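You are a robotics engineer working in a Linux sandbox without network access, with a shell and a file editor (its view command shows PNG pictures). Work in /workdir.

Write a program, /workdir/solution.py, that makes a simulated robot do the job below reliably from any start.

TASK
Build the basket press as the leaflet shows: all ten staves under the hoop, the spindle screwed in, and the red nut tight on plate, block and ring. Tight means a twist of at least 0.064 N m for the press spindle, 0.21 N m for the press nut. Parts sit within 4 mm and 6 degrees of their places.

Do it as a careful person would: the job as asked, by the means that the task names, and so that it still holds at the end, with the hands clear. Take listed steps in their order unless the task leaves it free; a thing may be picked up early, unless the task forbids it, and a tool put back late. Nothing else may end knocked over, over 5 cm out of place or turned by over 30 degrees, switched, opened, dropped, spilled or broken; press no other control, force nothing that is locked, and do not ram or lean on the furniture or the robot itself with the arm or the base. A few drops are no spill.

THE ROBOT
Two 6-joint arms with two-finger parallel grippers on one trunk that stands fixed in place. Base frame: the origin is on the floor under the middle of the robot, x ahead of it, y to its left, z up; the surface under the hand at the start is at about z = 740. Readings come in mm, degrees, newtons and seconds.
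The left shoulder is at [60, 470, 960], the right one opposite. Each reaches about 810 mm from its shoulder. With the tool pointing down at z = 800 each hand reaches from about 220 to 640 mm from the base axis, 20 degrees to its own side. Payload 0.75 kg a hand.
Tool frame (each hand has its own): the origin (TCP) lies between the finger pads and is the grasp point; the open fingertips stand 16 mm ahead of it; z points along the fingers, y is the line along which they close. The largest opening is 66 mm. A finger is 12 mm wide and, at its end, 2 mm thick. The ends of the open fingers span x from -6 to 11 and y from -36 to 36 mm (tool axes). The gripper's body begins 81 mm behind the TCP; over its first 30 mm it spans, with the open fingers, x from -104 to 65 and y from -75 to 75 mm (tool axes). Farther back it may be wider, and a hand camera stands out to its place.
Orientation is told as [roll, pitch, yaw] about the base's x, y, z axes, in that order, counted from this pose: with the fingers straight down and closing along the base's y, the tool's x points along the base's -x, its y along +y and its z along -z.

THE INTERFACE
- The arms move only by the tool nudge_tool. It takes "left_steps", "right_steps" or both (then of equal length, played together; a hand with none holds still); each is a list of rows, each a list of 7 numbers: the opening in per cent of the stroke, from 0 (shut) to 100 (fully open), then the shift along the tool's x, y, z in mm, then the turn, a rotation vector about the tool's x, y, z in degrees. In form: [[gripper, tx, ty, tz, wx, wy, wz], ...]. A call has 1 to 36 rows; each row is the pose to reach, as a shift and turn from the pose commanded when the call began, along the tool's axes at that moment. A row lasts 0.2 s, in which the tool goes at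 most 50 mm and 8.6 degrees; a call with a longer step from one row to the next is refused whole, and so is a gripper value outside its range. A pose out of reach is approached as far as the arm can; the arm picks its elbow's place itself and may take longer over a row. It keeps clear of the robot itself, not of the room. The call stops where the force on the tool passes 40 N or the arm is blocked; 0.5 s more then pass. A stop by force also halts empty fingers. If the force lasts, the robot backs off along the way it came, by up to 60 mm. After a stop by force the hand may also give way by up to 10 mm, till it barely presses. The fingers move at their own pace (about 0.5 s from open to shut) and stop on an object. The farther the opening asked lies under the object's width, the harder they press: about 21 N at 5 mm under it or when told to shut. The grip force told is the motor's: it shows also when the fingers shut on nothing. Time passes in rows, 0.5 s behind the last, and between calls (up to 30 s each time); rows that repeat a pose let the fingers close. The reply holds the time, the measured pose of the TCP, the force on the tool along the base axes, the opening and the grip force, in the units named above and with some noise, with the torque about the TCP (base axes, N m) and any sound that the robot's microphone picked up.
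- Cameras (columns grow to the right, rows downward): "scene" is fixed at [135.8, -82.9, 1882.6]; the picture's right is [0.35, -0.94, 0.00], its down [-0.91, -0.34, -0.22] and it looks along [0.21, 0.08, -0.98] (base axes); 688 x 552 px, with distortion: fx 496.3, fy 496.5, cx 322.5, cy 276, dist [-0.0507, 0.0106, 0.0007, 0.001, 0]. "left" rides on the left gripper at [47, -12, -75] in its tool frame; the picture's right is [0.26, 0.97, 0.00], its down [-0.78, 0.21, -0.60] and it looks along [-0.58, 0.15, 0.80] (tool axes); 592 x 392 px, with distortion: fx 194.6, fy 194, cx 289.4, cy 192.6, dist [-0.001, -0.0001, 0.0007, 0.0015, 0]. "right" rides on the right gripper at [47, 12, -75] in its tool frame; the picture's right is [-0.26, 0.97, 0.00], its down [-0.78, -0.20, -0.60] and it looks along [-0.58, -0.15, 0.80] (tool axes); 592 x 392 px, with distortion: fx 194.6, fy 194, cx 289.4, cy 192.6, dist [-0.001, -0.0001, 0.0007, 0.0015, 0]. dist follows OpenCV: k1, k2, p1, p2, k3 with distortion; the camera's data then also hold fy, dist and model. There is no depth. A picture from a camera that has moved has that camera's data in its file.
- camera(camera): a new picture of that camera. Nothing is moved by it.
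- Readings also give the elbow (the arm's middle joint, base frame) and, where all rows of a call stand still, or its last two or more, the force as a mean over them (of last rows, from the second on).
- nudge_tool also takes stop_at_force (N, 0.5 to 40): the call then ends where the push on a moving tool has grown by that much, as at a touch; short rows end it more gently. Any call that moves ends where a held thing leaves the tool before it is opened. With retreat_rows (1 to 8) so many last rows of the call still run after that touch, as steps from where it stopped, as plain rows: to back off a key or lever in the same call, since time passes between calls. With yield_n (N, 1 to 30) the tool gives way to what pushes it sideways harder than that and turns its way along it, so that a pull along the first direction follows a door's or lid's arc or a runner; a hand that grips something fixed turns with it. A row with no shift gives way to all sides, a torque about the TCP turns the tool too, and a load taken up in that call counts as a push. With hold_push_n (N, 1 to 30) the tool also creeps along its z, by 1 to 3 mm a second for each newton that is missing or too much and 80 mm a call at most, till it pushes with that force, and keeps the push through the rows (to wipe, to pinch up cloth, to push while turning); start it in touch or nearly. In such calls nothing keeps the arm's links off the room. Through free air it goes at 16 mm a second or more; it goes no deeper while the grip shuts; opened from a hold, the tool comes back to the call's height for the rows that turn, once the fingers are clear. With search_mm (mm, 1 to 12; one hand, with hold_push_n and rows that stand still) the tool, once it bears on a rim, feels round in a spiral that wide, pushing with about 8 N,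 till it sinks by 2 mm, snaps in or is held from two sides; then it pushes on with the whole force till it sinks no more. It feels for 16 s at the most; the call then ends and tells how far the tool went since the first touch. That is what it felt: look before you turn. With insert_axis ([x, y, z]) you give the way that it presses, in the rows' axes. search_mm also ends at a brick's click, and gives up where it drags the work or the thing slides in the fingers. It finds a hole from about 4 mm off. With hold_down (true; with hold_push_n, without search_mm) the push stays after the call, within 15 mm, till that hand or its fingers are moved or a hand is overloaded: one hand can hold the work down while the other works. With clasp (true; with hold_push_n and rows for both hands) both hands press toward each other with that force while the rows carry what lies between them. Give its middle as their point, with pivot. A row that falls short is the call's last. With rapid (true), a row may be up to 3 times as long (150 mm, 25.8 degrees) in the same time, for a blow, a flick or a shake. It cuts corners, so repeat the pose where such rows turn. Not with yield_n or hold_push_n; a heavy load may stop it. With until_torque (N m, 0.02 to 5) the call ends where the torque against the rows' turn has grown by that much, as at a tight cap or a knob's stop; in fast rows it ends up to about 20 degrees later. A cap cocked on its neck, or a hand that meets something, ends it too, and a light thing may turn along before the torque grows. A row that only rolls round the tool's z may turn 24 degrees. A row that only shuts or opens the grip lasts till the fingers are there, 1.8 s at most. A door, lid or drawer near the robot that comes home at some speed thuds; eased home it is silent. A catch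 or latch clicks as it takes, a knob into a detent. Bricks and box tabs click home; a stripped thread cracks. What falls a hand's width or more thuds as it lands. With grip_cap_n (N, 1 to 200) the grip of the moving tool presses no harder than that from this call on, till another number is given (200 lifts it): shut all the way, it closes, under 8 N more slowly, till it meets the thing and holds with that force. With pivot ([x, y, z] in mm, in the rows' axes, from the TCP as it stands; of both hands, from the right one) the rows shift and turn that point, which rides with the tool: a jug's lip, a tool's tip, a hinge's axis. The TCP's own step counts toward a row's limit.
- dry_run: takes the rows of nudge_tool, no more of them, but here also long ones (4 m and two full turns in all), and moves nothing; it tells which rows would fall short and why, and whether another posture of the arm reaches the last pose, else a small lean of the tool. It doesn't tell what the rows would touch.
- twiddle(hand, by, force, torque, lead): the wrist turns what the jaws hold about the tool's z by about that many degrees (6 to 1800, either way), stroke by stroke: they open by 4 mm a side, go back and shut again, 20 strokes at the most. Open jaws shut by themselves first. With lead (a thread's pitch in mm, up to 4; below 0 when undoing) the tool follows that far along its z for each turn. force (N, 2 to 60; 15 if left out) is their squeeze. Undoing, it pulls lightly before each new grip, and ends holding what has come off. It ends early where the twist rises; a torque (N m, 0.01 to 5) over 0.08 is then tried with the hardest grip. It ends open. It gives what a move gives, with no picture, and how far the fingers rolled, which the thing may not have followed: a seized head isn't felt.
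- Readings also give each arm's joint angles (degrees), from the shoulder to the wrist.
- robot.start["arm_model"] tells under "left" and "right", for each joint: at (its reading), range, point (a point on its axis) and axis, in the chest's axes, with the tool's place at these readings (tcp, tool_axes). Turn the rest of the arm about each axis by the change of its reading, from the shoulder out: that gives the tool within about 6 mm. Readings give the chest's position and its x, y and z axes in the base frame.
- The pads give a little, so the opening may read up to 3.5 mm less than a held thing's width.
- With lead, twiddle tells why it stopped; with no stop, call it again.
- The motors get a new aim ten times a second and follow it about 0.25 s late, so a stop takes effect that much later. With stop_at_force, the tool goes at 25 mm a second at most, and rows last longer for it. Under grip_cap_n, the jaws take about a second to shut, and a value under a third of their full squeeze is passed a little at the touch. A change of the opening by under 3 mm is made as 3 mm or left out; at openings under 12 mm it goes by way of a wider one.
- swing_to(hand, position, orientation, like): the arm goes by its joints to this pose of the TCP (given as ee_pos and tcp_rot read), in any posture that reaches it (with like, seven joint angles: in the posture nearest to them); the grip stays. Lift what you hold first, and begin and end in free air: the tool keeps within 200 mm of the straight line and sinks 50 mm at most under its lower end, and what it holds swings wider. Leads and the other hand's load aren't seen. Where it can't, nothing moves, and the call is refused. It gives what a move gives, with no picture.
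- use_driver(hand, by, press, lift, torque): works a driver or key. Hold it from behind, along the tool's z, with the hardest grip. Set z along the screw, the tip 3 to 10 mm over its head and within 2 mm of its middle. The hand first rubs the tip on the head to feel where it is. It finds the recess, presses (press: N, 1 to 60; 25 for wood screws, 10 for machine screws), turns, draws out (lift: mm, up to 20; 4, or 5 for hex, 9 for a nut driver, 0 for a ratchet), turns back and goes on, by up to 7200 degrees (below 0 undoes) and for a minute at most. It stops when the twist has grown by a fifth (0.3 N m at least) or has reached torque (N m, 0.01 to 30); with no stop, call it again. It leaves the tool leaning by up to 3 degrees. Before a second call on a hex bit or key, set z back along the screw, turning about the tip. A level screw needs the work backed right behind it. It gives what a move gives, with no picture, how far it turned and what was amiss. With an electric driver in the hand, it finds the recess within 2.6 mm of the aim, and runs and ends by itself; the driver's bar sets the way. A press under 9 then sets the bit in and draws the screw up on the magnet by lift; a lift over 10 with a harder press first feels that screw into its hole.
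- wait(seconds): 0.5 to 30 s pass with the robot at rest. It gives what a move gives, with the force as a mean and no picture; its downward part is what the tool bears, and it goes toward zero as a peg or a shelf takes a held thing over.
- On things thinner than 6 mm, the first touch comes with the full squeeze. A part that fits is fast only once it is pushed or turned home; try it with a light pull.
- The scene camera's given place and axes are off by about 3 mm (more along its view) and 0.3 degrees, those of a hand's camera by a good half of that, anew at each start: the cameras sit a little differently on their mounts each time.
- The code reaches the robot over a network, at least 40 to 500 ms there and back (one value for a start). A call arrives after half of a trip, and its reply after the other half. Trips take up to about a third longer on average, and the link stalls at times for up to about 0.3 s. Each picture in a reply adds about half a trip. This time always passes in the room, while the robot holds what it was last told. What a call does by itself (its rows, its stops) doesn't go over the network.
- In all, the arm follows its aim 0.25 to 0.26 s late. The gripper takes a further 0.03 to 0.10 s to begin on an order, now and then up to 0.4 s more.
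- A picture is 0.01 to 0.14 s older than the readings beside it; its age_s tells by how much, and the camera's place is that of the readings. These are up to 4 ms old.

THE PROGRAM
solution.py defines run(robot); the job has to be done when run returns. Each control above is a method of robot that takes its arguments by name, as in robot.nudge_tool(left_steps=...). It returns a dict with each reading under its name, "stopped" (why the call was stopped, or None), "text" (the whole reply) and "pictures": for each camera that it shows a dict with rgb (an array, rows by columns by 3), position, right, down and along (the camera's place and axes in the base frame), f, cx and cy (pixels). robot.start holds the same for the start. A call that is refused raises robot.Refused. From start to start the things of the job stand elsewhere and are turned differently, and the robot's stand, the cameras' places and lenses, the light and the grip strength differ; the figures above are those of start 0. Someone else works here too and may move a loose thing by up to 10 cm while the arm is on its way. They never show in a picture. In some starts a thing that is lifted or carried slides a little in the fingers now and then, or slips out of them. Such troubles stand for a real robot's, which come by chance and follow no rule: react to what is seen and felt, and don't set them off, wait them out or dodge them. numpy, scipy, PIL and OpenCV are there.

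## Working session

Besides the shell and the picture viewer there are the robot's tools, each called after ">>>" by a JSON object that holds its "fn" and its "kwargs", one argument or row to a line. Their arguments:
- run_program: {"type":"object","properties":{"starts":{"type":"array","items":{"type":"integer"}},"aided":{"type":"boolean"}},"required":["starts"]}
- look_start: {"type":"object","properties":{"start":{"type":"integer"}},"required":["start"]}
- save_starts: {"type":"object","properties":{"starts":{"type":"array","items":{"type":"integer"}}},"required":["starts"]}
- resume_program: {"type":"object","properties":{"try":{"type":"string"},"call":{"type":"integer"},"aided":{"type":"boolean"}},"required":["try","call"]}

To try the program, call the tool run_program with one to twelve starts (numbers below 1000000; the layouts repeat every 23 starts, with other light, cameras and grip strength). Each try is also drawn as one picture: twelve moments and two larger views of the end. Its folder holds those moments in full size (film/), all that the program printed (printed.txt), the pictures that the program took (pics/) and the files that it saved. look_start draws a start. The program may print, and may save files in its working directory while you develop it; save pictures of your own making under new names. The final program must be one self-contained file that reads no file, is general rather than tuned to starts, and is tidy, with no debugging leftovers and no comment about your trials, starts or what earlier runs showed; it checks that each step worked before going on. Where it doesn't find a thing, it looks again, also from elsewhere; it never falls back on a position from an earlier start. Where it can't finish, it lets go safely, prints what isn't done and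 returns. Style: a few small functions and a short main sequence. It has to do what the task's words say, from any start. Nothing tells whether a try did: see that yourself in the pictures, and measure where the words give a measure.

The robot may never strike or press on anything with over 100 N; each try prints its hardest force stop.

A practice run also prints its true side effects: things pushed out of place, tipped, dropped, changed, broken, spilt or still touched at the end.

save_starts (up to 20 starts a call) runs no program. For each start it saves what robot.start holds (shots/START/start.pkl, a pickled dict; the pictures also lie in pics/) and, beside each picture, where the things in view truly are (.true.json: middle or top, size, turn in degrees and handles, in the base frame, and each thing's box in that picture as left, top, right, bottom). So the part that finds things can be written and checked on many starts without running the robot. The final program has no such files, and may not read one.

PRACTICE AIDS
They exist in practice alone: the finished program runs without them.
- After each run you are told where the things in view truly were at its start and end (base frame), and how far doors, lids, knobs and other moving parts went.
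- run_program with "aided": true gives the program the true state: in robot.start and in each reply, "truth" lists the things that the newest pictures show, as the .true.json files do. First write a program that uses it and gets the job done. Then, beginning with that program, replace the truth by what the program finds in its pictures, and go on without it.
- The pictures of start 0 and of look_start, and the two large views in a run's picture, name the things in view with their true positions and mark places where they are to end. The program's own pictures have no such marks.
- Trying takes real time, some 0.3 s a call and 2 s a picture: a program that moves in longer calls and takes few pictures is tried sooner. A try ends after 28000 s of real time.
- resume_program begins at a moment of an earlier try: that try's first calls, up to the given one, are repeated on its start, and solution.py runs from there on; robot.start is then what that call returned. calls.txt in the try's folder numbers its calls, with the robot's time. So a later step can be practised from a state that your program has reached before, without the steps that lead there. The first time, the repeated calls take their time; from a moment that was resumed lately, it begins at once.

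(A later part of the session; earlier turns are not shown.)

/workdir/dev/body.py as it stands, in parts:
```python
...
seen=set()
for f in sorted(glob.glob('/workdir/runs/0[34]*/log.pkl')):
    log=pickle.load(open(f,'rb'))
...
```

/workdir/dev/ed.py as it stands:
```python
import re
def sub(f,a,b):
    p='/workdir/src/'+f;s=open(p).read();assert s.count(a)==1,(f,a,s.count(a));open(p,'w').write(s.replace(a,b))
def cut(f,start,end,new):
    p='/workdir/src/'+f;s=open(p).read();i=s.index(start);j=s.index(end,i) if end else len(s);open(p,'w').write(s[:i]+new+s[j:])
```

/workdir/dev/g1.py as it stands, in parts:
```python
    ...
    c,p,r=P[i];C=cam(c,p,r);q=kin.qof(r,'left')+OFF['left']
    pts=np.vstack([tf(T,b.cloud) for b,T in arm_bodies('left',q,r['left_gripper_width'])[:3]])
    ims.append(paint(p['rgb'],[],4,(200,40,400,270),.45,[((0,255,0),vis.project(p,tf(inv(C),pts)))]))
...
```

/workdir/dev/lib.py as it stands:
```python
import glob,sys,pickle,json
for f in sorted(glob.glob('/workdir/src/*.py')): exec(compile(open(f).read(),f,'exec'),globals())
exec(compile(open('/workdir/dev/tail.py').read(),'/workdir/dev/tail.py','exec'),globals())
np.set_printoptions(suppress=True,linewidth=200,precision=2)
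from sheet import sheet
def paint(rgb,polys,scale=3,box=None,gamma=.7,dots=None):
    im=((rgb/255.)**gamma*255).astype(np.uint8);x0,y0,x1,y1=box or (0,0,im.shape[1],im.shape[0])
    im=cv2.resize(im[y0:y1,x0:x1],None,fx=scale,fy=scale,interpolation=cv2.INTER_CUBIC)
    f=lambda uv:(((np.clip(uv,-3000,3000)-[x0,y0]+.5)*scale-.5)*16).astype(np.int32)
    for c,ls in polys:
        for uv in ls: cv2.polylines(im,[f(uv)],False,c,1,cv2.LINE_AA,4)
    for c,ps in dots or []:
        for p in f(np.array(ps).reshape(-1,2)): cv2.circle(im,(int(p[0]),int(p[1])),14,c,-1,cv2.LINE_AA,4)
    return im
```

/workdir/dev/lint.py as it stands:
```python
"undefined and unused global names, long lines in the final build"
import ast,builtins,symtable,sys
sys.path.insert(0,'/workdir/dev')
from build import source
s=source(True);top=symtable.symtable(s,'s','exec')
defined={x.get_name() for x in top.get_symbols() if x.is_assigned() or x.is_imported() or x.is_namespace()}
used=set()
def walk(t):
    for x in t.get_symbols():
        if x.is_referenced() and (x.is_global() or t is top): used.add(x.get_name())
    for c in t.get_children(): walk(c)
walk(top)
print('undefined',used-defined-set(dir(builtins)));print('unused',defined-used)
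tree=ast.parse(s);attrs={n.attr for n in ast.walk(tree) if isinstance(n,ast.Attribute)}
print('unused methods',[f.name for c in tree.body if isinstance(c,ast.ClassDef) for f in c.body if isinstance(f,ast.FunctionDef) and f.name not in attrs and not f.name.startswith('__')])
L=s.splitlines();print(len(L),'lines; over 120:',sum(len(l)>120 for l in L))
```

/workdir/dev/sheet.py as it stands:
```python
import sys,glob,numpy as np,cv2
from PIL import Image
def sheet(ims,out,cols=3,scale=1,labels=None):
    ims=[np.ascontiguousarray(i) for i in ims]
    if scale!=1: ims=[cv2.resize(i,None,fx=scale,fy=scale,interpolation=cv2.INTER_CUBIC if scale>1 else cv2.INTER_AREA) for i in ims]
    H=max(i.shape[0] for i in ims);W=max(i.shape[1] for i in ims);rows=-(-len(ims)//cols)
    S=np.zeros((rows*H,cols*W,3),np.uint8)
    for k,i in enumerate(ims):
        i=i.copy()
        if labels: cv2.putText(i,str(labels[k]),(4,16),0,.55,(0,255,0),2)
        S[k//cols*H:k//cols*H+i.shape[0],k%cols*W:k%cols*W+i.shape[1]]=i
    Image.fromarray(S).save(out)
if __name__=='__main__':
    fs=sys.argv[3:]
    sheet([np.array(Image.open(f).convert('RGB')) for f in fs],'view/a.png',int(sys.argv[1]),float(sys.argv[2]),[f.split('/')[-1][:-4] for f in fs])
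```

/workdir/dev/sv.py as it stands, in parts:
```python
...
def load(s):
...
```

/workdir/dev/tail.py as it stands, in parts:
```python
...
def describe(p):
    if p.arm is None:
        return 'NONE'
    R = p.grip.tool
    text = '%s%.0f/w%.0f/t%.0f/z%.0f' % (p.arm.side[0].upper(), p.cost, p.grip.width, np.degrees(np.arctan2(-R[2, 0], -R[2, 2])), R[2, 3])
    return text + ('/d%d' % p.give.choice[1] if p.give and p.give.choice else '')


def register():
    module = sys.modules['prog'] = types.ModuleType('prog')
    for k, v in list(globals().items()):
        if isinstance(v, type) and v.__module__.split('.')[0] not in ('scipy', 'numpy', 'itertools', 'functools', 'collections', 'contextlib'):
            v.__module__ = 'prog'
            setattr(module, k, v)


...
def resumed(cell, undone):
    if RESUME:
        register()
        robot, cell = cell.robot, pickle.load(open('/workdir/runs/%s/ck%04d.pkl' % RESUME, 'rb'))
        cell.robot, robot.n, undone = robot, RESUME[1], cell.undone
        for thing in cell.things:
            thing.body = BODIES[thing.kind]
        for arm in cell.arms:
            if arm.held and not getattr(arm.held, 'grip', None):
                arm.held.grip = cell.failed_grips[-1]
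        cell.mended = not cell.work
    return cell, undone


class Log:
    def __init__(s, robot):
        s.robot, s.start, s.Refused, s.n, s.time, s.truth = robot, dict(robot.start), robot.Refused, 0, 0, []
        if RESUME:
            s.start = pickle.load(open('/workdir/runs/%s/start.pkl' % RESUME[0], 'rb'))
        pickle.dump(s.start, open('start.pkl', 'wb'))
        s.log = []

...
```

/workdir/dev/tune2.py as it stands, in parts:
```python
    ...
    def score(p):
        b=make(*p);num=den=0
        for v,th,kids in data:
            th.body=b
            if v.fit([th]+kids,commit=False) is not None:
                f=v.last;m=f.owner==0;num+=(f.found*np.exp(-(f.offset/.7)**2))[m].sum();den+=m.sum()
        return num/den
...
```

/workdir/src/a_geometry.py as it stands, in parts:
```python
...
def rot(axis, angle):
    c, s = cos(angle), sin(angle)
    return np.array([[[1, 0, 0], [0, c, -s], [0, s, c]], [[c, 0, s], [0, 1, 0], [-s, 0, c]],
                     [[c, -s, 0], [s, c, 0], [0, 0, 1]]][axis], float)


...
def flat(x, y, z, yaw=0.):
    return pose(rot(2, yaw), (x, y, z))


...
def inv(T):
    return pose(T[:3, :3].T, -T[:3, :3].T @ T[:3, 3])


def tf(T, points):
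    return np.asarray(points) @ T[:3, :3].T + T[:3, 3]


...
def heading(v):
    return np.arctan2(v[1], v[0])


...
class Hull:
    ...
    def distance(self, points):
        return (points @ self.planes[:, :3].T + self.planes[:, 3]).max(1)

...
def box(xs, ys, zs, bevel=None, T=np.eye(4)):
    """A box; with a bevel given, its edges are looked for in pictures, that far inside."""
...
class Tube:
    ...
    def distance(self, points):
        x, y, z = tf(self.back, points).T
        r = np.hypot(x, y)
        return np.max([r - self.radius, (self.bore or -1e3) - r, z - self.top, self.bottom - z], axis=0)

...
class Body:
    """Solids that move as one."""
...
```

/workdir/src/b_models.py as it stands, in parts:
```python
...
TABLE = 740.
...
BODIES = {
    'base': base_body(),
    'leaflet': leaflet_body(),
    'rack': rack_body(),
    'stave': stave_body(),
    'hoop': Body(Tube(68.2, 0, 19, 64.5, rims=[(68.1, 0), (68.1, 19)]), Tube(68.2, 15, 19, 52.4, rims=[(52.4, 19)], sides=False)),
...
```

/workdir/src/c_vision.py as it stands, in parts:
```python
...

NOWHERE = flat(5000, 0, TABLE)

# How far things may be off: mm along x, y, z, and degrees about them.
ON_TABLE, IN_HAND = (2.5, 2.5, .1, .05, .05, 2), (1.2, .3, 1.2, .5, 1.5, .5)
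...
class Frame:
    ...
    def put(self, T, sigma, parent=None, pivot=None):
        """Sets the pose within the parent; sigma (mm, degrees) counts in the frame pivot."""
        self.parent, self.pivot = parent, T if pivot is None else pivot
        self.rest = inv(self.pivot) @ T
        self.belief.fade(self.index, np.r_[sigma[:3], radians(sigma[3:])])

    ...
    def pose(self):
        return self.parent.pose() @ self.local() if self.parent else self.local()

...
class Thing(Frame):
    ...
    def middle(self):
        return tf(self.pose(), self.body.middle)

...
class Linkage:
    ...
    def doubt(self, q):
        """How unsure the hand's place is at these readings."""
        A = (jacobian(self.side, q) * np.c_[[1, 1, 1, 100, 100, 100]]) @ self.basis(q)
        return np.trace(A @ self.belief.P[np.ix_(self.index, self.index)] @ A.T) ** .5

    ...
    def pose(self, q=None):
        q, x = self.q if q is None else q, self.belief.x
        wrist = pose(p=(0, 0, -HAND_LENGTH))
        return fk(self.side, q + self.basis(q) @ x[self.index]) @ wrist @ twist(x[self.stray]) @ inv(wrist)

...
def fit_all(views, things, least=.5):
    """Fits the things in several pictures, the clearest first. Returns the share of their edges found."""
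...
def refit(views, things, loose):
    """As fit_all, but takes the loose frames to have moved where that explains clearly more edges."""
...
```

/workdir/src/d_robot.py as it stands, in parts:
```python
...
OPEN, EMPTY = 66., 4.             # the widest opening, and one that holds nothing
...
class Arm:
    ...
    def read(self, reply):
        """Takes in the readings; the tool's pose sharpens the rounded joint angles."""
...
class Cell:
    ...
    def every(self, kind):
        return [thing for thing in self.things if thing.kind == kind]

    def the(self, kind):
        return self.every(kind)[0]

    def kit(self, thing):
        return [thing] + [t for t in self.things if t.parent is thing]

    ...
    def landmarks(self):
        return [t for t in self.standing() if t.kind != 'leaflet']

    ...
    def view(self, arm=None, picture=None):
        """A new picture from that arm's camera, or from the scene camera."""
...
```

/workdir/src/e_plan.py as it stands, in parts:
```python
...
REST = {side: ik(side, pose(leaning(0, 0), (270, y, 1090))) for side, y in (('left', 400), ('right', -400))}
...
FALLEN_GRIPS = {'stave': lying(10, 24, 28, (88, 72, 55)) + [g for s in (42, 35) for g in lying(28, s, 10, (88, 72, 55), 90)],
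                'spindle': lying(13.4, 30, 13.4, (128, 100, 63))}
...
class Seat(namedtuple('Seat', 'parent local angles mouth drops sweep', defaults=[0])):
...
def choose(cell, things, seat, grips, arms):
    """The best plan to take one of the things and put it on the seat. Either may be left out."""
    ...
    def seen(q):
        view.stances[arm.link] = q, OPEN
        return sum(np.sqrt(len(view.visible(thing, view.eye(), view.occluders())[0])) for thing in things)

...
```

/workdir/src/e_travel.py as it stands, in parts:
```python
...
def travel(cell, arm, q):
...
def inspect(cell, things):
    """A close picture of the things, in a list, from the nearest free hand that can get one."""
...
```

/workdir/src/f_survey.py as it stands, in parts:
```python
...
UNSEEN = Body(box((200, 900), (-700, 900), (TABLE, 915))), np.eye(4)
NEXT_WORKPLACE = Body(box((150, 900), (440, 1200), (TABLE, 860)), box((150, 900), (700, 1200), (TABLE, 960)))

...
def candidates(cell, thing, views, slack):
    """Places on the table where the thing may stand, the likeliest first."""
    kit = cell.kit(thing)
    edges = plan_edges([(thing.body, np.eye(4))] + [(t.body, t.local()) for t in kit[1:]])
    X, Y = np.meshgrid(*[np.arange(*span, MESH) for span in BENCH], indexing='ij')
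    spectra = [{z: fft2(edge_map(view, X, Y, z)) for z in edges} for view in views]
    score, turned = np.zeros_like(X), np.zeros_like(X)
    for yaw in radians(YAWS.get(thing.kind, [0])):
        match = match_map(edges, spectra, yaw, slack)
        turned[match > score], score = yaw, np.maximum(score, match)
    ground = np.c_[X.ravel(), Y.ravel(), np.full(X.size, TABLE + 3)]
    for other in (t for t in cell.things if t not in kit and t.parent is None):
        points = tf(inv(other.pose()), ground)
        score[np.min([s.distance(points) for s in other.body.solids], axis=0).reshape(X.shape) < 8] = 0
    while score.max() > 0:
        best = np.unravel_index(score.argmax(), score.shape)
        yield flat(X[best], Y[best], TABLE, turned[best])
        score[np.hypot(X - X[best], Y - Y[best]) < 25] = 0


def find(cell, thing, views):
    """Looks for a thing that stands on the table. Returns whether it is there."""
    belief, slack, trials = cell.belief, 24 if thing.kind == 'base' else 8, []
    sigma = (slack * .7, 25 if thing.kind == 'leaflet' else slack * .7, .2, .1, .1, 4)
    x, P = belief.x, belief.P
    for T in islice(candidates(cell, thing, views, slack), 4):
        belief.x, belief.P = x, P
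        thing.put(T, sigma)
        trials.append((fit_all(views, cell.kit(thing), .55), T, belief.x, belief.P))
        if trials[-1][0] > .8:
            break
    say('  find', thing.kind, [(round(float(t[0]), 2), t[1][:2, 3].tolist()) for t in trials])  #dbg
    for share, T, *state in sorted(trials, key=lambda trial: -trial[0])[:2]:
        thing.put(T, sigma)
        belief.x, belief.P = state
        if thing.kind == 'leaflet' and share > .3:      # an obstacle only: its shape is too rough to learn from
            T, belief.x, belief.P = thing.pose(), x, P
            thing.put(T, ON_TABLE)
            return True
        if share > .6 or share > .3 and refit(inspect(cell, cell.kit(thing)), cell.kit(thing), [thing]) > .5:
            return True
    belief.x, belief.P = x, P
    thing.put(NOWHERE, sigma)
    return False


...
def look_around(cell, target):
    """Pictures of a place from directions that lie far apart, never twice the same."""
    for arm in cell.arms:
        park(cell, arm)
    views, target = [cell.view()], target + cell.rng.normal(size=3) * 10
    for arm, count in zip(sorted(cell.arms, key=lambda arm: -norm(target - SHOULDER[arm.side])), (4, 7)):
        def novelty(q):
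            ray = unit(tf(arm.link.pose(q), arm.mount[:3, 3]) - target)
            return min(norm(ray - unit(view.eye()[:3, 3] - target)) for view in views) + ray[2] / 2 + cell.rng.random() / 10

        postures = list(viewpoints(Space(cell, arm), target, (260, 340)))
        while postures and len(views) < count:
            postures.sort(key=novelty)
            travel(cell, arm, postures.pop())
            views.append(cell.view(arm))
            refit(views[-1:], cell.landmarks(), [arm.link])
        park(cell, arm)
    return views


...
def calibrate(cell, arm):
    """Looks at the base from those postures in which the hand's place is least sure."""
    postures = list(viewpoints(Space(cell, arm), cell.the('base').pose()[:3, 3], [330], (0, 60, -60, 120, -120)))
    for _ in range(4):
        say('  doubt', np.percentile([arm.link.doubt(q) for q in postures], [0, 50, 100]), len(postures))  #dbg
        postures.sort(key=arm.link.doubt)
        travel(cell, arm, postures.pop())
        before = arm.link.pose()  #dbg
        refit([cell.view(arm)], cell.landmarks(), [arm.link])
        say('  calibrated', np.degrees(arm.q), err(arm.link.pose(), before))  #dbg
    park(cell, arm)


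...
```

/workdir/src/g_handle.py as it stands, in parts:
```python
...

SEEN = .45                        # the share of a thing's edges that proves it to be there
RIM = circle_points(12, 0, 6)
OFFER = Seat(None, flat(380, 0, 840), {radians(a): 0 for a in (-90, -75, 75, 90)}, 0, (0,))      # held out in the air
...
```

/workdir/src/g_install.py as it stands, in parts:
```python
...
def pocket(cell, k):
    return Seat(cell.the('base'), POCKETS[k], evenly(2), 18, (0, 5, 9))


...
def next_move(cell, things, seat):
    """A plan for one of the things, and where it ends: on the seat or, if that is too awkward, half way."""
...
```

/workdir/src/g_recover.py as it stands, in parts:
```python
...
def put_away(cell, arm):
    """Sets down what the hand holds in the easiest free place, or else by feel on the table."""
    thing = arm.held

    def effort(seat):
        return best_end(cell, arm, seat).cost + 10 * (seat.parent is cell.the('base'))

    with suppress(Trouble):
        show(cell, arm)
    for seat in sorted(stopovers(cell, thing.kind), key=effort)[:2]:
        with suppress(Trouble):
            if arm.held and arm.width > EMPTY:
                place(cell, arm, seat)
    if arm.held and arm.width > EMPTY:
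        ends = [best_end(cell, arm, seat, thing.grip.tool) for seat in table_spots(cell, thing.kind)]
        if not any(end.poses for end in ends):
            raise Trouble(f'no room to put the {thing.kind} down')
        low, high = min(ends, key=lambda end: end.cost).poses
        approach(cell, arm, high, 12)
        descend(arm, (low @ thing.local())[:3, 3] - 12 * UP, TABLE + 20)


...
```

View /tmp/a.png

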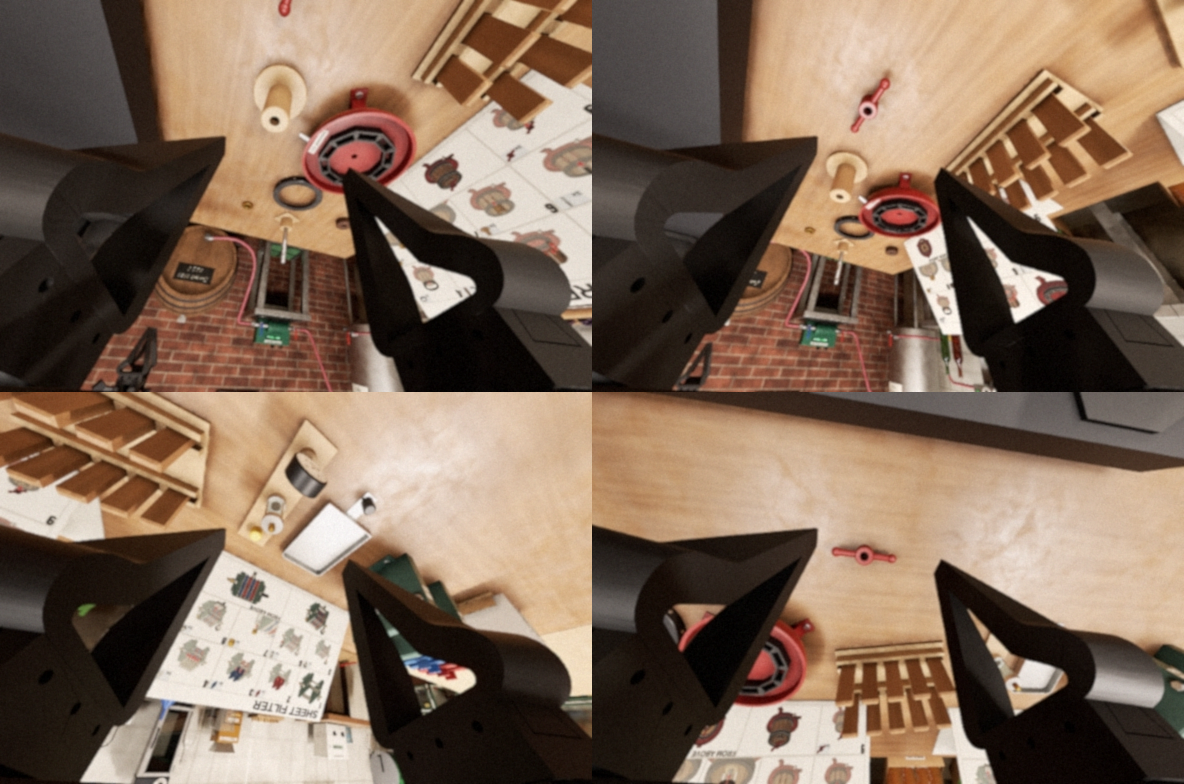

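```bash
cd /workdir; python3 - <<'EOF'
import json
P=json.load(open('dev/places.json'))
for k in ('hoop','plate','block','ring','holder','nut','rack'):
    ys=[p[k][1]-p['base'][1] for p in P.values()];xs=[p[k][0] for p in P.values()]
    print(k,round(min(ys)),round(max(ys)),round(min(xs)),round(max(xs)))
print(sorted(round(p['base'][1]) for p in P.values()))
EOF
cat > /tmp/e2.py <<'EOF'
import sys; sys.path.insert(0,'/workdir/dev')
from ed import *
sub('f_survey.py',"""    ground = np.c_[X.ravel(), Y.ravel(), np.full(X.size, TABLE + 3)]
""","""    score[Y > cell.the('base').pose()[1, 3] + NEXT_DOOR] = 0
    ground = np.c_[X.ravel(), Y.ravel(), np.full(X.size, TABLE + 3)]
""")
sub('f_survey.py',"NEXT_WORKPLACE = Body(box((150, 900), (440, 1200), (TABLE, 860)),","NEXT_DOOR = 440.                  # how far to the left of the base the next workplace begins\nNEXT_WORKPLACE = Body(box((150, 900), (NEXT_DOOR, 1200), (TABLE, 860)),")
sub('f_survey.py',"if share > .6 or share > .3 and refit(inspect(cell, cell.kit(thing)), cell.kit(thing), [thing]) > .5:","if share > .55 or share > .3 and refit(inspect(cell, cell.kit(thing)), cell.kit(thing), [thing]) > SEEN:")
sub('f_survey.py',"fit_all(views, cell.kit(thing), .55)","fit_all(views, cell.kit(thing))")
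sub('g_handle.py',"SEEN = .45                        # the share of a thing's edges that proves it to be there\n","")
sub('c_vision.py',"NOWHERE = flat(5000, 0, TABLE)\n","NOWHERE = flat(5000, 0, TABLE)\nSEEN = .45                        # the share of a thing's edges that proves it to be there\n")
EOF
```

```text
hoop -401 35 317 598
plate -402 39 372 739
block -459 -198 306 764
ring -451 -180 302 691
holder -393 -224 447 682
nut -30 271 276 714
rack 218 297 442 591
[-165, -66, -65, -64, -15, -13, -13, 34, 35, 35, 35, 35, 36, 36, 36, 36, 36, 36, 37, 84, 84, 85, 137]
```

```bash
cd /workdir; export OMP_NUM_THREADS=1 OPENBLAS_NUM_THREADS=1; sed -i '/fit_all(views, cell.kit(thing), .55)/d' /tmp/e2.py; cat >> /tmp/e2.py <<'EOF'
sub('f_survey.py',"""            travel(cell, arm, postures.pop())
            views.append(cell.view(arm))
            refit(views[-1:], cell.landmarks(), [arm.link])
""","""            with suppress(Trouble):
                travel(cell, arm, postures.pop())
                views.append(cell.view(arm))
                refit(views[-1:], cell.landmarks(), [arm.link])
""")
sub('f_survey.py',"postures.sort(key=arm.link.doubt)","postures.sort(key=lambda q: arm.link.doubt(q) * cell.rng.uniform(.95, 1))")
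EOF
python3 /tmp/e2.py; python3 dev/lint.py | tail -5; (python3 dev/dry.py 2 15 > /tmp/d1.txt 2>&1 &) ; python3 dev/dry.py 16 22; sleep 20; cat /tmp/d1.txt
```

```text
undefined set()
unused {'run', 'POCKET_RADIUS'}
unused methods []
2126 lines; over 120: 26
16 calls 739 cpu 127 #0  L8/t50>639,20 R41/w30/t60 #3  L5e/t40 #4  L12e/t30/d9 #1  L8/t50 #2  L5/t40/d5 #9  L8/t50/d9>537,-13 R5/t50 #7  L5/t40>548,-46 R4e/t40 #8  L8/t50/d9>537,-13 R5/t40/d5 #5  L9/t50/d9 #6  L11/t50/d9 hoop R10/w16/t40/d8 spindle R5/w13/t50 strokes right 70 R0/w13/t50 plate R8/w42/t50/d28 block R4/w52/t40/d3 ring R10/w36/t40/d8 nut L10/w30/t50 crank right [40.57 55.  ]
22 calls 653 cpu 130 #0  L10e/t50 #4  L4e/t20 #3  L2/t20 #1  L1/t30 #2  L2/t20 #9  L2/t20>484,35 R4/t50 #8  L2/t20>484,35 R2/t40 #7  L2/t40 #6  L1/t30 #5  L2/t20 hoop R10/w16/t40/d8 spindle R3/w13/t70>380,0 spindle L1/w13/t40 strokes left 100 L0/w13/t40 plate R16/w42/t50/d28 block R4/w52/t40/d3 ring R7/w36/t40/d8 nut L2/w30/t30 crank left [-42.11  40.  ]
2 calls 654 cpu 114 #0  L10e/t50 #4  L4e/t20 #3  L2/t20 #1  L1/t30 #2  L2/t20 #9  L2/t20>485,35 R4/t50 #8  L2/t20>485,35 R2/t40 #7  L2/t40 #6  L1/t30 #5  L2/t20 hoop R10/w16/t40/d8 spindle R2/w13/t70>380,0 spindle L1/w13/t40 strokes left 100 L0/w13/t40 plate R9/w42/t50/d28 block R7/w52/t40/d3 ring R7/w36/t40/d8 nut L2/w30/t30 crank left [-42.07  40.  ]
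15 calls 740 cpu 155 #0  L4/t40>559,-11 R6e/t40 #1  L11/t50 #2  L5/t40 #3  L12e/t40/d9 #4  L12e/t30/d9 #9  L1/t20>509,105 R9/t50 #8  L2/t20>509,105 R11/t50 #7  L3e/t30>509,105 R9/t50 #5  L4e/t30>582,256 L10/t50/d9 #6  L3e/t30>582,256 L9/t50/d9 hoop R8/w16/t30/d8 spindle R0/w13/t30 strokes right 100 R0/w13/t30 plate R4/w42/t30/d12 block R2/w52/t30/d3 ring R6/w36/t30/d3 nut R5/w30/t40 crank right [40.01 35.  ]
```

```bash
cd /workdir; cat > dev/falls.py <<'EOF'
"falls.py RUNS: where dropped staves came to rest"
from lib import *
import re
np.set_printoptions(suppress=True,precision=0,linewidth=200)
for run in sys.argv[1:]:
  for d in sorted(glob.glob('/workdir/runs/%s*'%run)):
    log=pickle.load(open(d+'/log.pkl','rb'));L=open(d+'/o.txt').read().split('\n')
    ev=[(int(l.split()[0]),l) for l in L if 'INJECT stave' in l or 'left the tool' in l and 'TROUBLE' not in l]
    def staves(a,b):
        out={}
        for n,name,k,r in log:
            if a<=n<=b:
                for t in r.get('truth') or []:
                    if 'oak' in t['name']: out[t['name']]=t
        return out
    for n,l in ev:
        A,B=staves(0,n-3),staves(n+2,n+16)
        base=[t for _,_,_,r in log[:30] for t in r.get('truth') or [] if 'base' in t['name'] or 'pan' in t['name']][:1]
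        ch=[t for k,t in B.items() if k in A and norm(np.subtract(t['centre'],A[k]['centre']))>8]
        print(d[-11:],n,re.sub(r'.*INJECT','',l)[:40],'->',[(np.array(t['centre']),t['yaw'],t['tilt']) for t in ch], 'base',base and np.array(base[0]['centre'][:2]))
EOF
python3 dev/falls.py 040 | sed 's/array//g'
```

```text
040_start36 65  stave [582.8  86.5 894.8] 0.0 -> [] base []
040_start36 144  stave [593.6  40.  890. ] 0.0 -> [] base []
040_start36 280  stave [522.1 135.1 934.9] 0.0 -> [] base []
040_start36 434  stave [457.3  24.1 909.5] 0.0 -> [] base []
040_start36 530  stave [443.2  37.1 947.1] 0.0 -> [] base []
040_start37 229  stave [530.4 124.5 927.9] 0.0 -> [] base []
040_start37 406  stave [558.2 125.  859.5] 0.0 -> [] base []
040_start37 991  991   REPLY nudge_tool stopped in row 3 -> [] base []
040_start40 318  stave [599.9 222.7 951.7] 0.0 -> [] base []
040_start40 460  stave [579.9 243.1 914.7] 0.0 -> [] base []
040_start40 512  stave [561.4 252.4 934.9] 0.0 -> [] base []
040_start41 142  stave [ 491.3  148.4 1039.2] 0.0 -> [(([526., 163., 770.]), -17.0, 65)] base []
040_start41 310  stave [558.4 311.4 968.1] 0.0 -> [] base []
040_start41 533  stave [440.8  35.8 987.7] 0.0 -> [] base []
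040_start42 59  stave [482.1 185.8 928.2] 0.0 -> [] base []
040_start43 54  stave [466.6 275.7 827.8] 0.0 -> [] base []
040_start43 246  stave [514.  303.5 959.8] 0.0 -> [] base []
040_start43 283  stave [ 435.4  139.9 1015.9] 0.0 -> [] base []
040_start43 352  stave [ 499.3  102.8 1040.8] 0.0 -> [(([529.,  80., 798.]), 152.0, 77)] base []
040_start43 404  stave [462.8 236.4 976.5] 0.0 -> [] base []
```

```bash
cd /workdir; cat > /tmp/q.py <<'EOF'
import pickle,numpy as np
log=pickle.load(open('/workdir/runs/040_start42/log.pkl','rb'))
for n,name,k,r in log:
    if r.get('truth') and 55<n<80:
        print(n,name,[(t['name'][:14],[round(c) for c in t['centre']],t['tilt']) for t in r['truth'] if 'oak' in t['name']][:12]);
        T=r['truth']
print([t for t in T if 'oak' in t['name']][0])
EOF
python3 /tmp/q.py | cut -c1-520 | tail -4; grep -h -E "INJECT|searched|TROUBLE|^ *[0-9]+ plan" runs/040_start4[0-3]/o.txt | sed -E 's/ +/ /g; s/t=[0-9]+ cpu=[0-9]+//' | grep -v "plan stave.*seat" | cut -c1-170 | awk 'NR<=70'
```

```text
77 camera [('oak stave', [468, 410, 800], 0), ('oak stave', [464, 368, 800], 0), ('oak stave', [459, 326, 800], 0), ('oak stave', [455, 284, 800], 0), ('oak stave', [429, 97, 745], 90), ('oak stave', [548, 401, 800], 0), ('oak stave', [543, 359, 800], 0), ('oak stave', [539, 318, 800], 0), ('oak stave', [534, 276, 800], 0), ('oak stave', [530, 234, 800], 0)]
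78 nudge_tool [('oak stave', [468, 410, 800], 0), ('oak stave', [464, 368, 800], 0), ('oak stave', [459, 326, 800], 0), ('oak stave', [455, 284, 800], 0), ('oak stave', [429, 97, 745], 90), ('oak stave', [548, 401, 800], 0), ('oak stave', [543, 359, 800], 0), ('oak stave', [539, 318, 800], 0), ('oak stave', [534, 276, 800], 0), ('oak stave', [530, 234, 800], 0)]
79 nudge_tool [('oak stave', [468, 410, 800], 0), ('oak stave', [464, 368, 800], 0), ('oak stave', [459, 326, 800], 0), ('oak stave', [455, 284, 800], 0), ('oak stave', [429, 97, 745], 90), ('oak stave', [548, 401, 800], 0), ('oak stave', [543, 359, 800], 0), ('oak stave', [539, 318, 800], 0), ('oak stave', [534, 276, 800], 0), ('oak stave', [530, 234, 800], 0)]
{'name': 'oak stave', 'centre': [468.0, 410.0, 800.0], 'size': [28.0, 10.0, 100.0], 'yaw': -96.0, 'tilt': 0, 'foot_top_z': [750.0, 850.0]}
 318 INJECT stave [599.9 222.7 951.7] 0.0
 318 TROUBLE the stave slipped from the fingers 
 339 searched 0.64 None [564.2 241.6 772.4] [ 0. -0.9 0.4] TRUE [560. 247. 772.] yaw -59 tilt 70 (mine [ 4.2 -5.4 0.4])
 357 searched 0.67 None [564.5 241.9 771.9] [ 0. -0.9 0.3] TRUE [560. 247. 772.] yaw -59 tilt 70 (mine [ 4.5 -5.1 -0.1])
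 357 plan stave L4/w28/t70/z78/d0 to [532.6 286.1 749.6] 
 460 INJECT stave [579.9 243.1 914.7] 0.0
 460 TROUBLE the stave slipped from the fingers 
 481 searched 0.64 None [677.2 345.8 744.8] [-0. -1. 0.] TRUE [672. 352. 745.] yaw 167 tilt 90 (mine [ 5.2 -6.2 -0.2])
 497 searched 0.59 None [677.4 345.8 744.8] [-0. -1. 0.] TRUE [672. 352. 745.] yaw 167 tilt 90 (mine [ 5.4 -6.2 -0.2])
 512 INJECT stave [561.4 252.4 934.9] 0.0
 512 TROUBLE the stave slipped from the fingers 
 533 searched 0.78 None [582.3 307. 799.6] [ 0. 0. -1.] TRUE [577. 312. 800.] yaw -68 tilt 0 (mine [ 5.3 -5. -0.4])
 583 TROUBLE neither hand can bring the stave to its place 
 587 TROUBLE neither hand can bring the stave to its place 
 590 TROUBLE neither hand can bring the stave to its place 
 593 TROUBLE neither hand can bring the stave to its place 
 596 TROUBLE neither hand can bring the stave to its place 
 599 TROUBLE neither hand can bring the stave to its place 
 142 INJECT stave [ 491.3 148.4 1039.2] 0.0
 142 TROUBLE the stave slipped from the fingers 
 162 searched 0.62 None [711.6 190.6 752.9] [-0.7 -0.7 -0. ] TRUE [552. 233. 800.] yaw -109 tilt 0 (mine [159.6 -42.4 -47.1])
 178 searched 0.56 None [724.5 143.3 784.2] [ 0. 0.5 -0.9] TRUE [606. 35. 832.] yaw -90 tilt 4 (mine [118.5 108.3 -47.8])
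 291 plan stave L2/w10/t20/z96/d0 to [481. 31.1 782.4] 
 310 INJECT stave [558.4 311.4 968.1] 0.0
 310 TROUBLE the stave slipped from the fingers 
 331 searched 0.65 None [574.9 377.9 809.2] [ 0. -0.3 -0.9] TRUE [579. 382. 808.] yaw -111 tilt 20 (mine [-4.1 -4.1 1.2])
 345 searched 0.62 None [576. 379.6 810.1] [ 0. -0.4 -0.9] TRUE [579. 382. 808.] yaw -111 tilt 20 (mine [-3. -2.4 2.1])
 345 plan stave L7/w10/t20/z104/d0 to [481. 30.7 782.4] 
 358 TROUBLE the fingers missed the stave 
 379 searched 0.53 None [591.7 366.3 800.1] [0. 0. 1.] TRUE [596. 373. 800.] yaw -109 tilt 6 (mine [-4.3 -6.7 0.1])
 393 searched 0.50 None [588.2 366.7 798.7] [ 0. -0. 1.] TRUE [596. 373. 800.] yaw -109 tilt 6 (mine [-7.8 -6.3 -1.3])
 393 plan stave L3/w10/t30/z105/d0 to [480.9 30.5 782.4] 
 515 plan stave L2/w10/t20/z96/d0 to [481. 30.7 782.4] 
 533 INJECT stave [440.8 35.8 987.7] 0.0
 533 TROUBLE the stave slipped from the fingers 
 551 searched 0.84 None [398.5 -21.9 745.1] [-0. -1. -0.] TRUE [404. -19. 745.] yaw -28 tilt 90 (mine [-5.5 -2.9 0.1])
 551 plan stave L2/w10/t20/z104/d0 to [481.1 30.8 782.4] 
 631 TROUBLE neither hand can bring the stave to its place 
 653 searched 0.44 None [723.8 142. 786.6] [-0. 0.4 -0.9] TRUE [592. 69. 832.] yaw 127 tilt 0 (mine [131.8 73. -45.4])
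 669 searched 0.57 None [726.8 142.8 784.8] [ 0. 0.5 -0.9] TRUE [592. 69. 832.] yaw 127 tilt 0 (mine [134.8 73.8 -47.2])
 669 TROUBLE neither hand can bring the stave to its place 
 689 searched 0.46 None [703.8 178.6 760.1] [-1. -0. -0.] TRUE [592. 69. 832.] yaw 127 tilt 0 (mine [111.8 109.6 -71.9])
 703 searched 0.45 None [722.9 142.2 787. ] [ 0. 0.4 -0.9] TRUE [592. 69. 832.] yaw 127 tilt 0 (mine [130.9 73.2 -45. ])
 703 TROUBLE neither hand can bring the stave to its place 
 718 searched 0.59 None [726.6 142.3 783.5] [ 0. 0.5 -0.8] TRUE [592. 69. 832.] yaw 127 tilt 0 (mine [134.6 73.3 -48.5])
 733 searched 0.42 None [739.4 142.7 804.7] [ 0. 0.5 -0.9] TRUE [592. 69. 832.] yaw 127 tilt 0 (mine [147.4 73.7 -27.3])
 733 TROUBLE neither hand can bring the stave to its place 
 748 searched 0.49 None [721.4 142. 786.8] [-0. 0.4 -0.9] TRUE [592. 69. 832.] yaw 127 tilt 0 (mine [129.4 73. -45.2])
 764 searched 0.57 None [727.7 141.6 783.3] [ 0. 0.6 -0.8] TRUE [592. 69. 832.] yaw 127 tilt 0 (mine [135.7 72.6 -48.7])
 764 TROUBLE neither hand can bring the stave to its place 
 766 TROUBLE neither hand can bring the stave to its place 
 59 INJECT stave [482.1 185.8 928.2] 0.0
 59 TROUBLE the stave slipped from the fingers 
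 78 searched 0.88 None [425.2 97. 745.1] [-0. -1. 0.] TRUE [429. 97. 745.] yaw -41 tilt 90 (mine [-3.8 -0. 0.1])
 247 plan stave L1/w10/t20/z96/d0 to [484.3 36.6 782.4] 
 333 plan stave L1/w10/t20/z96/d0 to [484.3 36.7 782.4] 
 481 TROUBLE neither hand can bring the stave to its place 
 486 TROUBLE neither hand can bring the stave to its place 
 489 TROUBLE neither hand can bring the stave to its place 
 492 TROUBLE neither hand can bring the stave to its place 
 495 TROUBLE neither hand can bring the stave to its place 
 498 TROUBLE neither hand can bring the stave to its place 
 54 INJECT stave [466.6 275.7 827.8] 0.0
 54 TROUBLE the stave slipped from the fingers 
 74 searched 0.79 rack [468.9 275. 799.4] [0. 0. 1.] TRUE [473. 273. 800.] yaw -113 tilt 1 (mine [-4.1 2. -0.6])
 246 INJECT stave [514. 303.5 959.8] 0.0
 246 TROUBLE the stave slipped from the fingers 
 266 searched 0.75 None [541.1 362.8 753.8] [ 0. -1. 0.] TRUE [545. 363. 755.] yaw -33 tilt 90 (mine [-3.9 -0.2 -1.2])
 283 INJECT stave [ 435.4 139.9 1015.9] 0.0
 283 TROUBLE the stave slipped from the fingers 
```

```bash
cd /workdir; cat > dev/falls.py <<'EOF'
"falls.py RUNS: where dropped staves came to rest"
from lib import *
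import re
for run in sys.argv[1:]:
  for d in sorted(glob.glob('/workdir/runs/%s*'%run)):
    if not os.path.exists(d+'/log.pkl'): continue
    log=pickle.load(open(d+'/log.pkl','rb'));seen=[]
    inj=[(int(l.split()[0]),l[l.index('['):l.index(']')+1]) for l in open(d+'/o.txt') if 'INJECT stave' in l]
    base=[t['centre'][:2] for _,_,_,r in log[:30] for t in r.get('truth') or [] if 'tray' in t['name'] or 'base' in t['name']][:1]
    for n,name,k,r in log:
        if name!='camera' or 'scene' not in r['pictures'] or min(r.get('left_gripper_width',66),r.get('right_gripper_width',66))<60: continue
        for t in r.get('truth') or []:
            if 'oak' in t['name'] and t['tilt']>10 and all(norm(np.subtract(t['centre'],s))>8 for s in seen):
                seen.append(t['centre']);src=[i for i in inj if 0<n-i[0]<14]
                print(d[-11:],n,src[-1][1] if src else '','->',t['centre'],t['yaw'],t['tilt'],base)
EOF
python3 dev/falls.py 02 03 040 | sed 's/\.0//g'
```

```text
Traceback (most recent call last):
  File "/workdir/dev/falls.py", line 9, in <module>
    base=[t['centre'][:2] for _,_,_,r in log[:30] for t in r.get('truth') or [] if 'tray' in t['name'] or 'base' in t['name']][:1]
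                              ^^^^^^^
ValueError: not enough values to unpack (expected 4, got 3)
```

```bash
cd /workdir; sed -i 's/    log=pickle.load(open(d+.\/log.pkl.,.rb.));seen=\[\]/&\n    if not log or len(log[0])!=4 or not os.path.exists(d+"\/o.txt"): continue/' dev/falls.py; python3 dev/falls.py 02 03 040 | sed 's/\.0//g'
```

```text
031_start17 1068  -> [598, 86, 830] -90 18 []
/031_start3 82  -> [542, 36, 796] -91 79 []
/031_start8 287  -> [564, 103, 764] 145 90 []
034_start28 369  -> [739, 20, 745] -178 90 []
035_start27 67  -> [497, 225, 764] -109 90 []
036_start47 68  -> [508, 472, 763] 119 91 []
036_start50 73  -> [411, 71, 754] 1 90 []
036_start50 112  -> [494, 204, 745] 90 90 []
036_start50 149  -> [348, 268, 750] -46 95 []
036_start50 189  -> [349, 341, 759] 103 107 []
036_start54 65  -> [524, 347, 754] -38 90 []
036_start54 99  -> [570, 337, 760] 97 97 []
036_start54 142  -> [467, 130, 750] 7 90 []
036_start57 84  -> [531, 348, 763] 88 91 []
036_start60 95  -> [587, 204, 773] -73 90 []
036_start60 129  -> [426, 246, 745] -163 90 []
036_start60 166  -> [550, 282, 811] -82 21 []
036_start64 70  -> [504, 195, 764] 42 90 []
036_start64 177  -> [384, 231, 745] -98 90 []
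037_start25 476  -> [442, 190, 754] -169 90 []
040_start36 69 [582.8  86.5 894.8] -> [546, 52, 798] 154 103 []
040_start36 149 [593.6  40.  890. ] -> [669, -51, 745] -14 90 []
040_start36 284 [522.1 135.1 934.9] -> [471, 161, 745] 100 90 []
040_start36 438 [457.3  24.1 909.5] -> [434, 172, 745] -144 90 []
040_start36 534 [443.2  37.1 947.1] -> [373, 126, 758] 22 106 []
040_start37 233 [530.4 124.5 927.9] -> [467, 163, 754] 98 90 []
040_start37 410 [558.2 125.  859.5] -> [477, 159, 754] -97 90 []
040_start40 322 [599.9 222.7 951.7] -> [560, 247, 772] -59 70 []
040_start40 464 [579.9 243.1 914.7] -> [672, 352, 745] 167 90 []
040_start41 146 [ 491.3  148.4 1039.2] -> [526, 163, 770] -17 65 []
040_start41 314 [558.4 311.4 968.1] -> [579, 382, 808] -111 20 []
040_start41 537 [440.8  35.8 987.7] -> [404, -19, 745] -28 90 []
040_start41 537 [440.8  35.8 987.7] -> [515, 166, 769] -6 67 []
040_start42 63 [482.1 185.8 928.2] -> [429, 97, 745] -41 90 []
040_start43 250 [514.  303.5 959.8] -> [545, 363, 755] -33 90 []
040_start43 287 [ 435.4  139.9 1015.9] -> [474, 218, 761] -112 82 []
040_start43 356 [ 499.3  102.8 1040.8] -> [529, 80, 798] 152 77 []
040_start43 408 [462.8 236.4 976.5] -> [508, 291, 765] 0 97 []
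```

```bash
cd /workdir; export OMP_NUM_THREADS=1 OPENBLAS_NUM_THREADS=1; cat > dev/scenes.py <<'EOF'
"random scenes with one fallen stave, built on checkpoints"
from lib import *
import lib,re
register()
RUNS=['037_start24','037_start25','037_start27','037_start28','037_start29','037_start32','037_start34','037_start35']
def load(run,n):
    cell=pickle.load(open('/workdir/runs/%s/ck%04d.pkl'%(run,n),'rb'))
    for t in cell.things: t.body=BODIES[t.kind]
    cell.robot=types.SimpleNamespace(start=pickle.load(open('/workdir/runs/%s/start.pkl'%run,'rb')),time=0,truth=[])
    return cell
def scene(seed):
    rng=np.random.default_rng(seed);run=RUNS[seed%len(RUNS)]
    marks=[(int(m[1]),int(m[2])) for l in open('/workdir/runs/%s/o.txt'%run) if (m:=re.match(r'\s*(\d+) POCKET (\d)',l))]
    n,k=marks[rng.integers(len(marks))];cell=load(run,n)
    for arm in cell.arms: arm.link.q=REST[arm.side].copy();arm.opening=arm.width=OPEN
    free=[t for t in cell.every('stave') if t not in cell.fitted];thing=free[rng.integers(len(free))]
    a,b=thing.pose()[:3,3],pocket(cell,k).pose()[:3,3];others=[t for t in cell.things if t is not thing]
    while True:
        at=a+(b-a)*rng.uniform(0,1)+rng.normal(size=3)*65;edge=rng.random()<.35
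        R=rot(2,rng.uniform(0,2*pi))@rot(1,pi/2)@rot(2,0 if edge else pi/2)
        floor=TABLE+10*(rng.random()<.3)
        T=pose(R,(at[0],at[1],floor+(14 if edge else 5)))@pose(p=(0,0,-50))
        d=[min(t.body.distance(tf(inv(t.pose())@T,thing.body.cloud),5),thing.body.distance(tf(inv(T)@t.pose(),t.body.cloud),5)) for t in others]
        rack=cell.the('rack');mid=tf(inv(rack.pose()),tf(T,(0,0,50)))
        if min(d)>-.8 and (floor==TABLE or abs(mid[0])<112 and abs(mid[1])<65) and at[0]<cell.the('leaflet').pose()[0,3]+10: break
    thing.put(T,ON_TABLE);thing.depth=0
    return cell,thing,pocket(cell,k),'%d %s/%d k%d %s%s (%.0f,%.0f) yaw %.0f'%(seed,run[-2:],n,k,'edge' if edge else 'flat','R'*int(floor>TABLE),*thing.middle()[:2],np.degrees(heading(T[:,2]))%180)
EOF
cat > dev/cov.py <<'EOF'
from scenes import *
for seed in range(int(sys.argv[1]),int(sys.argv[2])):
    cell,thing,seat,name=scene(seed);t=time.process_time()
    a=choose(cell,[thing],None,FALLEN_GRIPS['stave'],cell.arms);t1=time.process_time()
    p,end=next_move(cell,[thing],seat) if a.arm else (a,None)
    print(name,'| take',describe(a),'| move',describe(p),'seat' if end is seat else 'stop','cpu %.0f %.0f'%(t1-t,time.process_time()-t1),flush=True)
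EOF
cd dev; (timeout 500 python3 cov.py 0 24 > /tmp/c1.txt 2>&1 &); timeout 500 python3 cov.py 24 48 > /tmp/c2.txt 2>&1; sleep 30; cat /tmp/c1.txt /tmp/c2.txt
```

```text
0 24/418 k7 flat (542,150) yaw 173 | take NONE | move NONE stop cpu 1 0
1 25/218 k9 flat (675,158) yaw 106 | take NONE | move NONE stop cpu 0 0
2 27/330 k6 flat (402,176) yaw 171 | take L6/w28/t80/z93 | move L11/w28/t50/z96/d0 stop cpu 1 83
3 28/523 k5 flat (601,106) yaw 24 | take NONE | move NONE stop cpu 0 0
4 29/296 k9 edge (605,144) yaw 11 | take NONE | move NONE stop cpu 0 0
5 32/330 k8 flat (668,200) yaw 89 | take NONE | move NONE stop cpu 0 0
6 34/226 k2 flat (590,39) yaw 145 | take NONE | move NONE stop cpu 0 0
7 35/674 k6 flat (437,103) yaw 72 | take L7/w28/t80/z77 | move L10/w28/t60/z62/d0 stop cpu 2 102
8 24/388 k5 flat (403,16) yaw 158 | take NONE | move NONE stop cpu 1 0
9 25/184 k2 flat (407,324) yaw 130 | take L7/w28/t80/z77 | move L17/w28/t-60/z89/d5 stop cpu 1 80
10 27/300 k7 flat (533,229) yaw 94 | take L12/w28/t-90/z52 | move NONE seat cpu 1 152
11 28/133 k3 flat (453,71) yaw 103 | take L5/w28/t70/z94 | move L7/w28/t60/z95/d0 seat cpu 1 3
12 29/261 k9 edge (652,216) yaw 61 | take NONE | move NONE stop cpu 0 0
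13 32/451 k6 edge (437,242) yaw 19 | take L0/w10/t70/z94 | move L1/w10/t70/z94/d0 stop cpu 0 23
14 34/118 k3 flat (424,-73) yaw 94 | take NONE | move NONE stop cpu 1 0
24 24/170 k1 flat (420,242) yaw 164 | take L10/w28/t-80/z71 | move L21/w28/t50/z63/d0 stop cpu 2 112
25 25/218 k9 flat (612,120) yaw 154 | take NONE | move NONE stop cpu 0 0
26 27/330 k6 flat (624,326) yaw 63 | take L10/w28/t80/z93 | move L16/w28/t-70/z88/d0 stop cpu 1 37
27 28/47 k0 flat (472,108) yaw 147 | take L8/w28/t70/z94 | move L30/w28/t-60/z56/d0 stop cpu 1 6
28 29/296 k9 flat (422,269) yaw 21 | take L5/w28/t70/z94 | move L12/w28/t90/z105/d9 stop cpu 1 31
29 32/488 k5 edge (537,162) yaw 142 | take L3/w10/t-70/z88 | move L10/w10/t-70/z88/d9 stop cpu 0 29
30 34/118 k3 flat (609,294) yaw 145 | take NONE | move NONE stop cpu 1 0
31 35/394 k4 flat (446,136) yaw 76 | take L7/w28/t80/z93 | move L14/w28/t-80/z87/d5 stop cpu 1 78
32 24/418 k7 flat (545,184) yaw 168 | take L5/w28/t70/z94 | move L7/w28/t70/z94/d0 stop cpu 1 61
33 25/455 k5 flat (626,164) yaw 87 | take NONE | move NONE stop cpu 0 0
34 27/46 k0 edge (561,312) yaw 61 | take L1/w10/t80/z92 | move L10/w10/t70/z94/d0 seat cpu 1 2
35 28/133 k3 flat (631,359) yaw 115 | take NONE | move NONE stop cpu 1 0
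36 29/185 k2 edge (571,174) yaw 167 | take L2/w10/t60/z95 | move L3/w10/t60/z95/d0 stop cpu 0 30
37 32/120 k4 edge (624,149) yaw 47 | take NONE | move NONE stop cpu 0 0
38 34/155 k4 flat (695,295) yaw 129 | take NONE | move NONE stop cpu 0 0
39 35/674 k6 flat (551,412) yaw 6 | take NONE | move NONE stop cpu 1 0
40 24/245 k9 flat (560,151) yaw 153 | take NONE | move NONE stop cpu 0 0
41 25/373 k7 edge (472,156) yaw 155 | take L4/w10/t-80/z86 | move L6/w10/t-70/z88/d0 seat cpu 0 1
42 27/46 k0 flat (544,295) yaw 94 | take NONE | move NONE stop cpu 1 0
43 28/277 k9 edge (650,135) yaw 100 | take NONE | move NONE stop cpu 0 0
44 29/296 k9 edge (670,209) yaw 163 | take NONE | move NONE stop cpu 0 0
45 32/488 k5 edgeR (557,234) yaw 73 | take L2/w10/t80/z76 | move L3/w10/t70/z78/d0 stop cpu 1 34
46 34/267 k9 flat (620,6) yaw 135 | take NONE | move NONE stop cpu 0 0
47 35/158 k0 flat (644,106) yaw 79 | take NONE | move NONE stop cpu 0 0
```

```bash
cd /workdir; cat > /tmp/m.py <<'EOF'
import cv2,glob,numpy as np,json,sys
def crop(f,p,r=60,s=2):
    d=json.load(open(f[:-4]+'.json'));im=cv2.imread(f);v=np.array(p)-d['position'];z=v@d['along']
    if z<50: return None
    u,w=d['cx']+d['f']*(v@d['right'])/z,d['cy']+d['f']*(v@d['down'])/z
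    if not(0<u<im.shape[1] and 0<w<im.shape[0]): return None
    r=int(max(30,110*d['f']/z));im=cv2.copyMakeBorder(im,r,r,r,r,0)
    return cv2.resize(im[int(w):int(w)+2*r,int(u):int(u)+2*r],(200,200),interpolation=cv2.INTER_CUBIC)
rows=[]
for run,p,skip in (('040_start41',(526,163,770),0),('040_start36',(669,-51,745),1),('040_start43',(508,291,765),4),('040_start40',(560,247,772),0)):
    fs=sorted(glob.glob(f'/workdir/runs/{run}/pics/*.png'),key=lambda f:int(f.split('/')[-1].split('_')[0]))
    sc=[i for i,f in enumerate(fs) if 'scene' in f][2:]
    sc=[i for k,i in enumerate(sc) if k==0 or i-sc[k-1]>14]
    i=sc[min(skip,len(sc)-1)];cs=[c for f in fs[i:i+8] if (c:=crop(f,p)) is not None][:7]
    rows.append(np.hstack(cs+[cs[0]*0]*(7-len(cs))))
cv2.imwrite('/tmp/a.png',np.vstack(rows))
EOF
python3 /tmp/m.py
```

```text
(no output)
```

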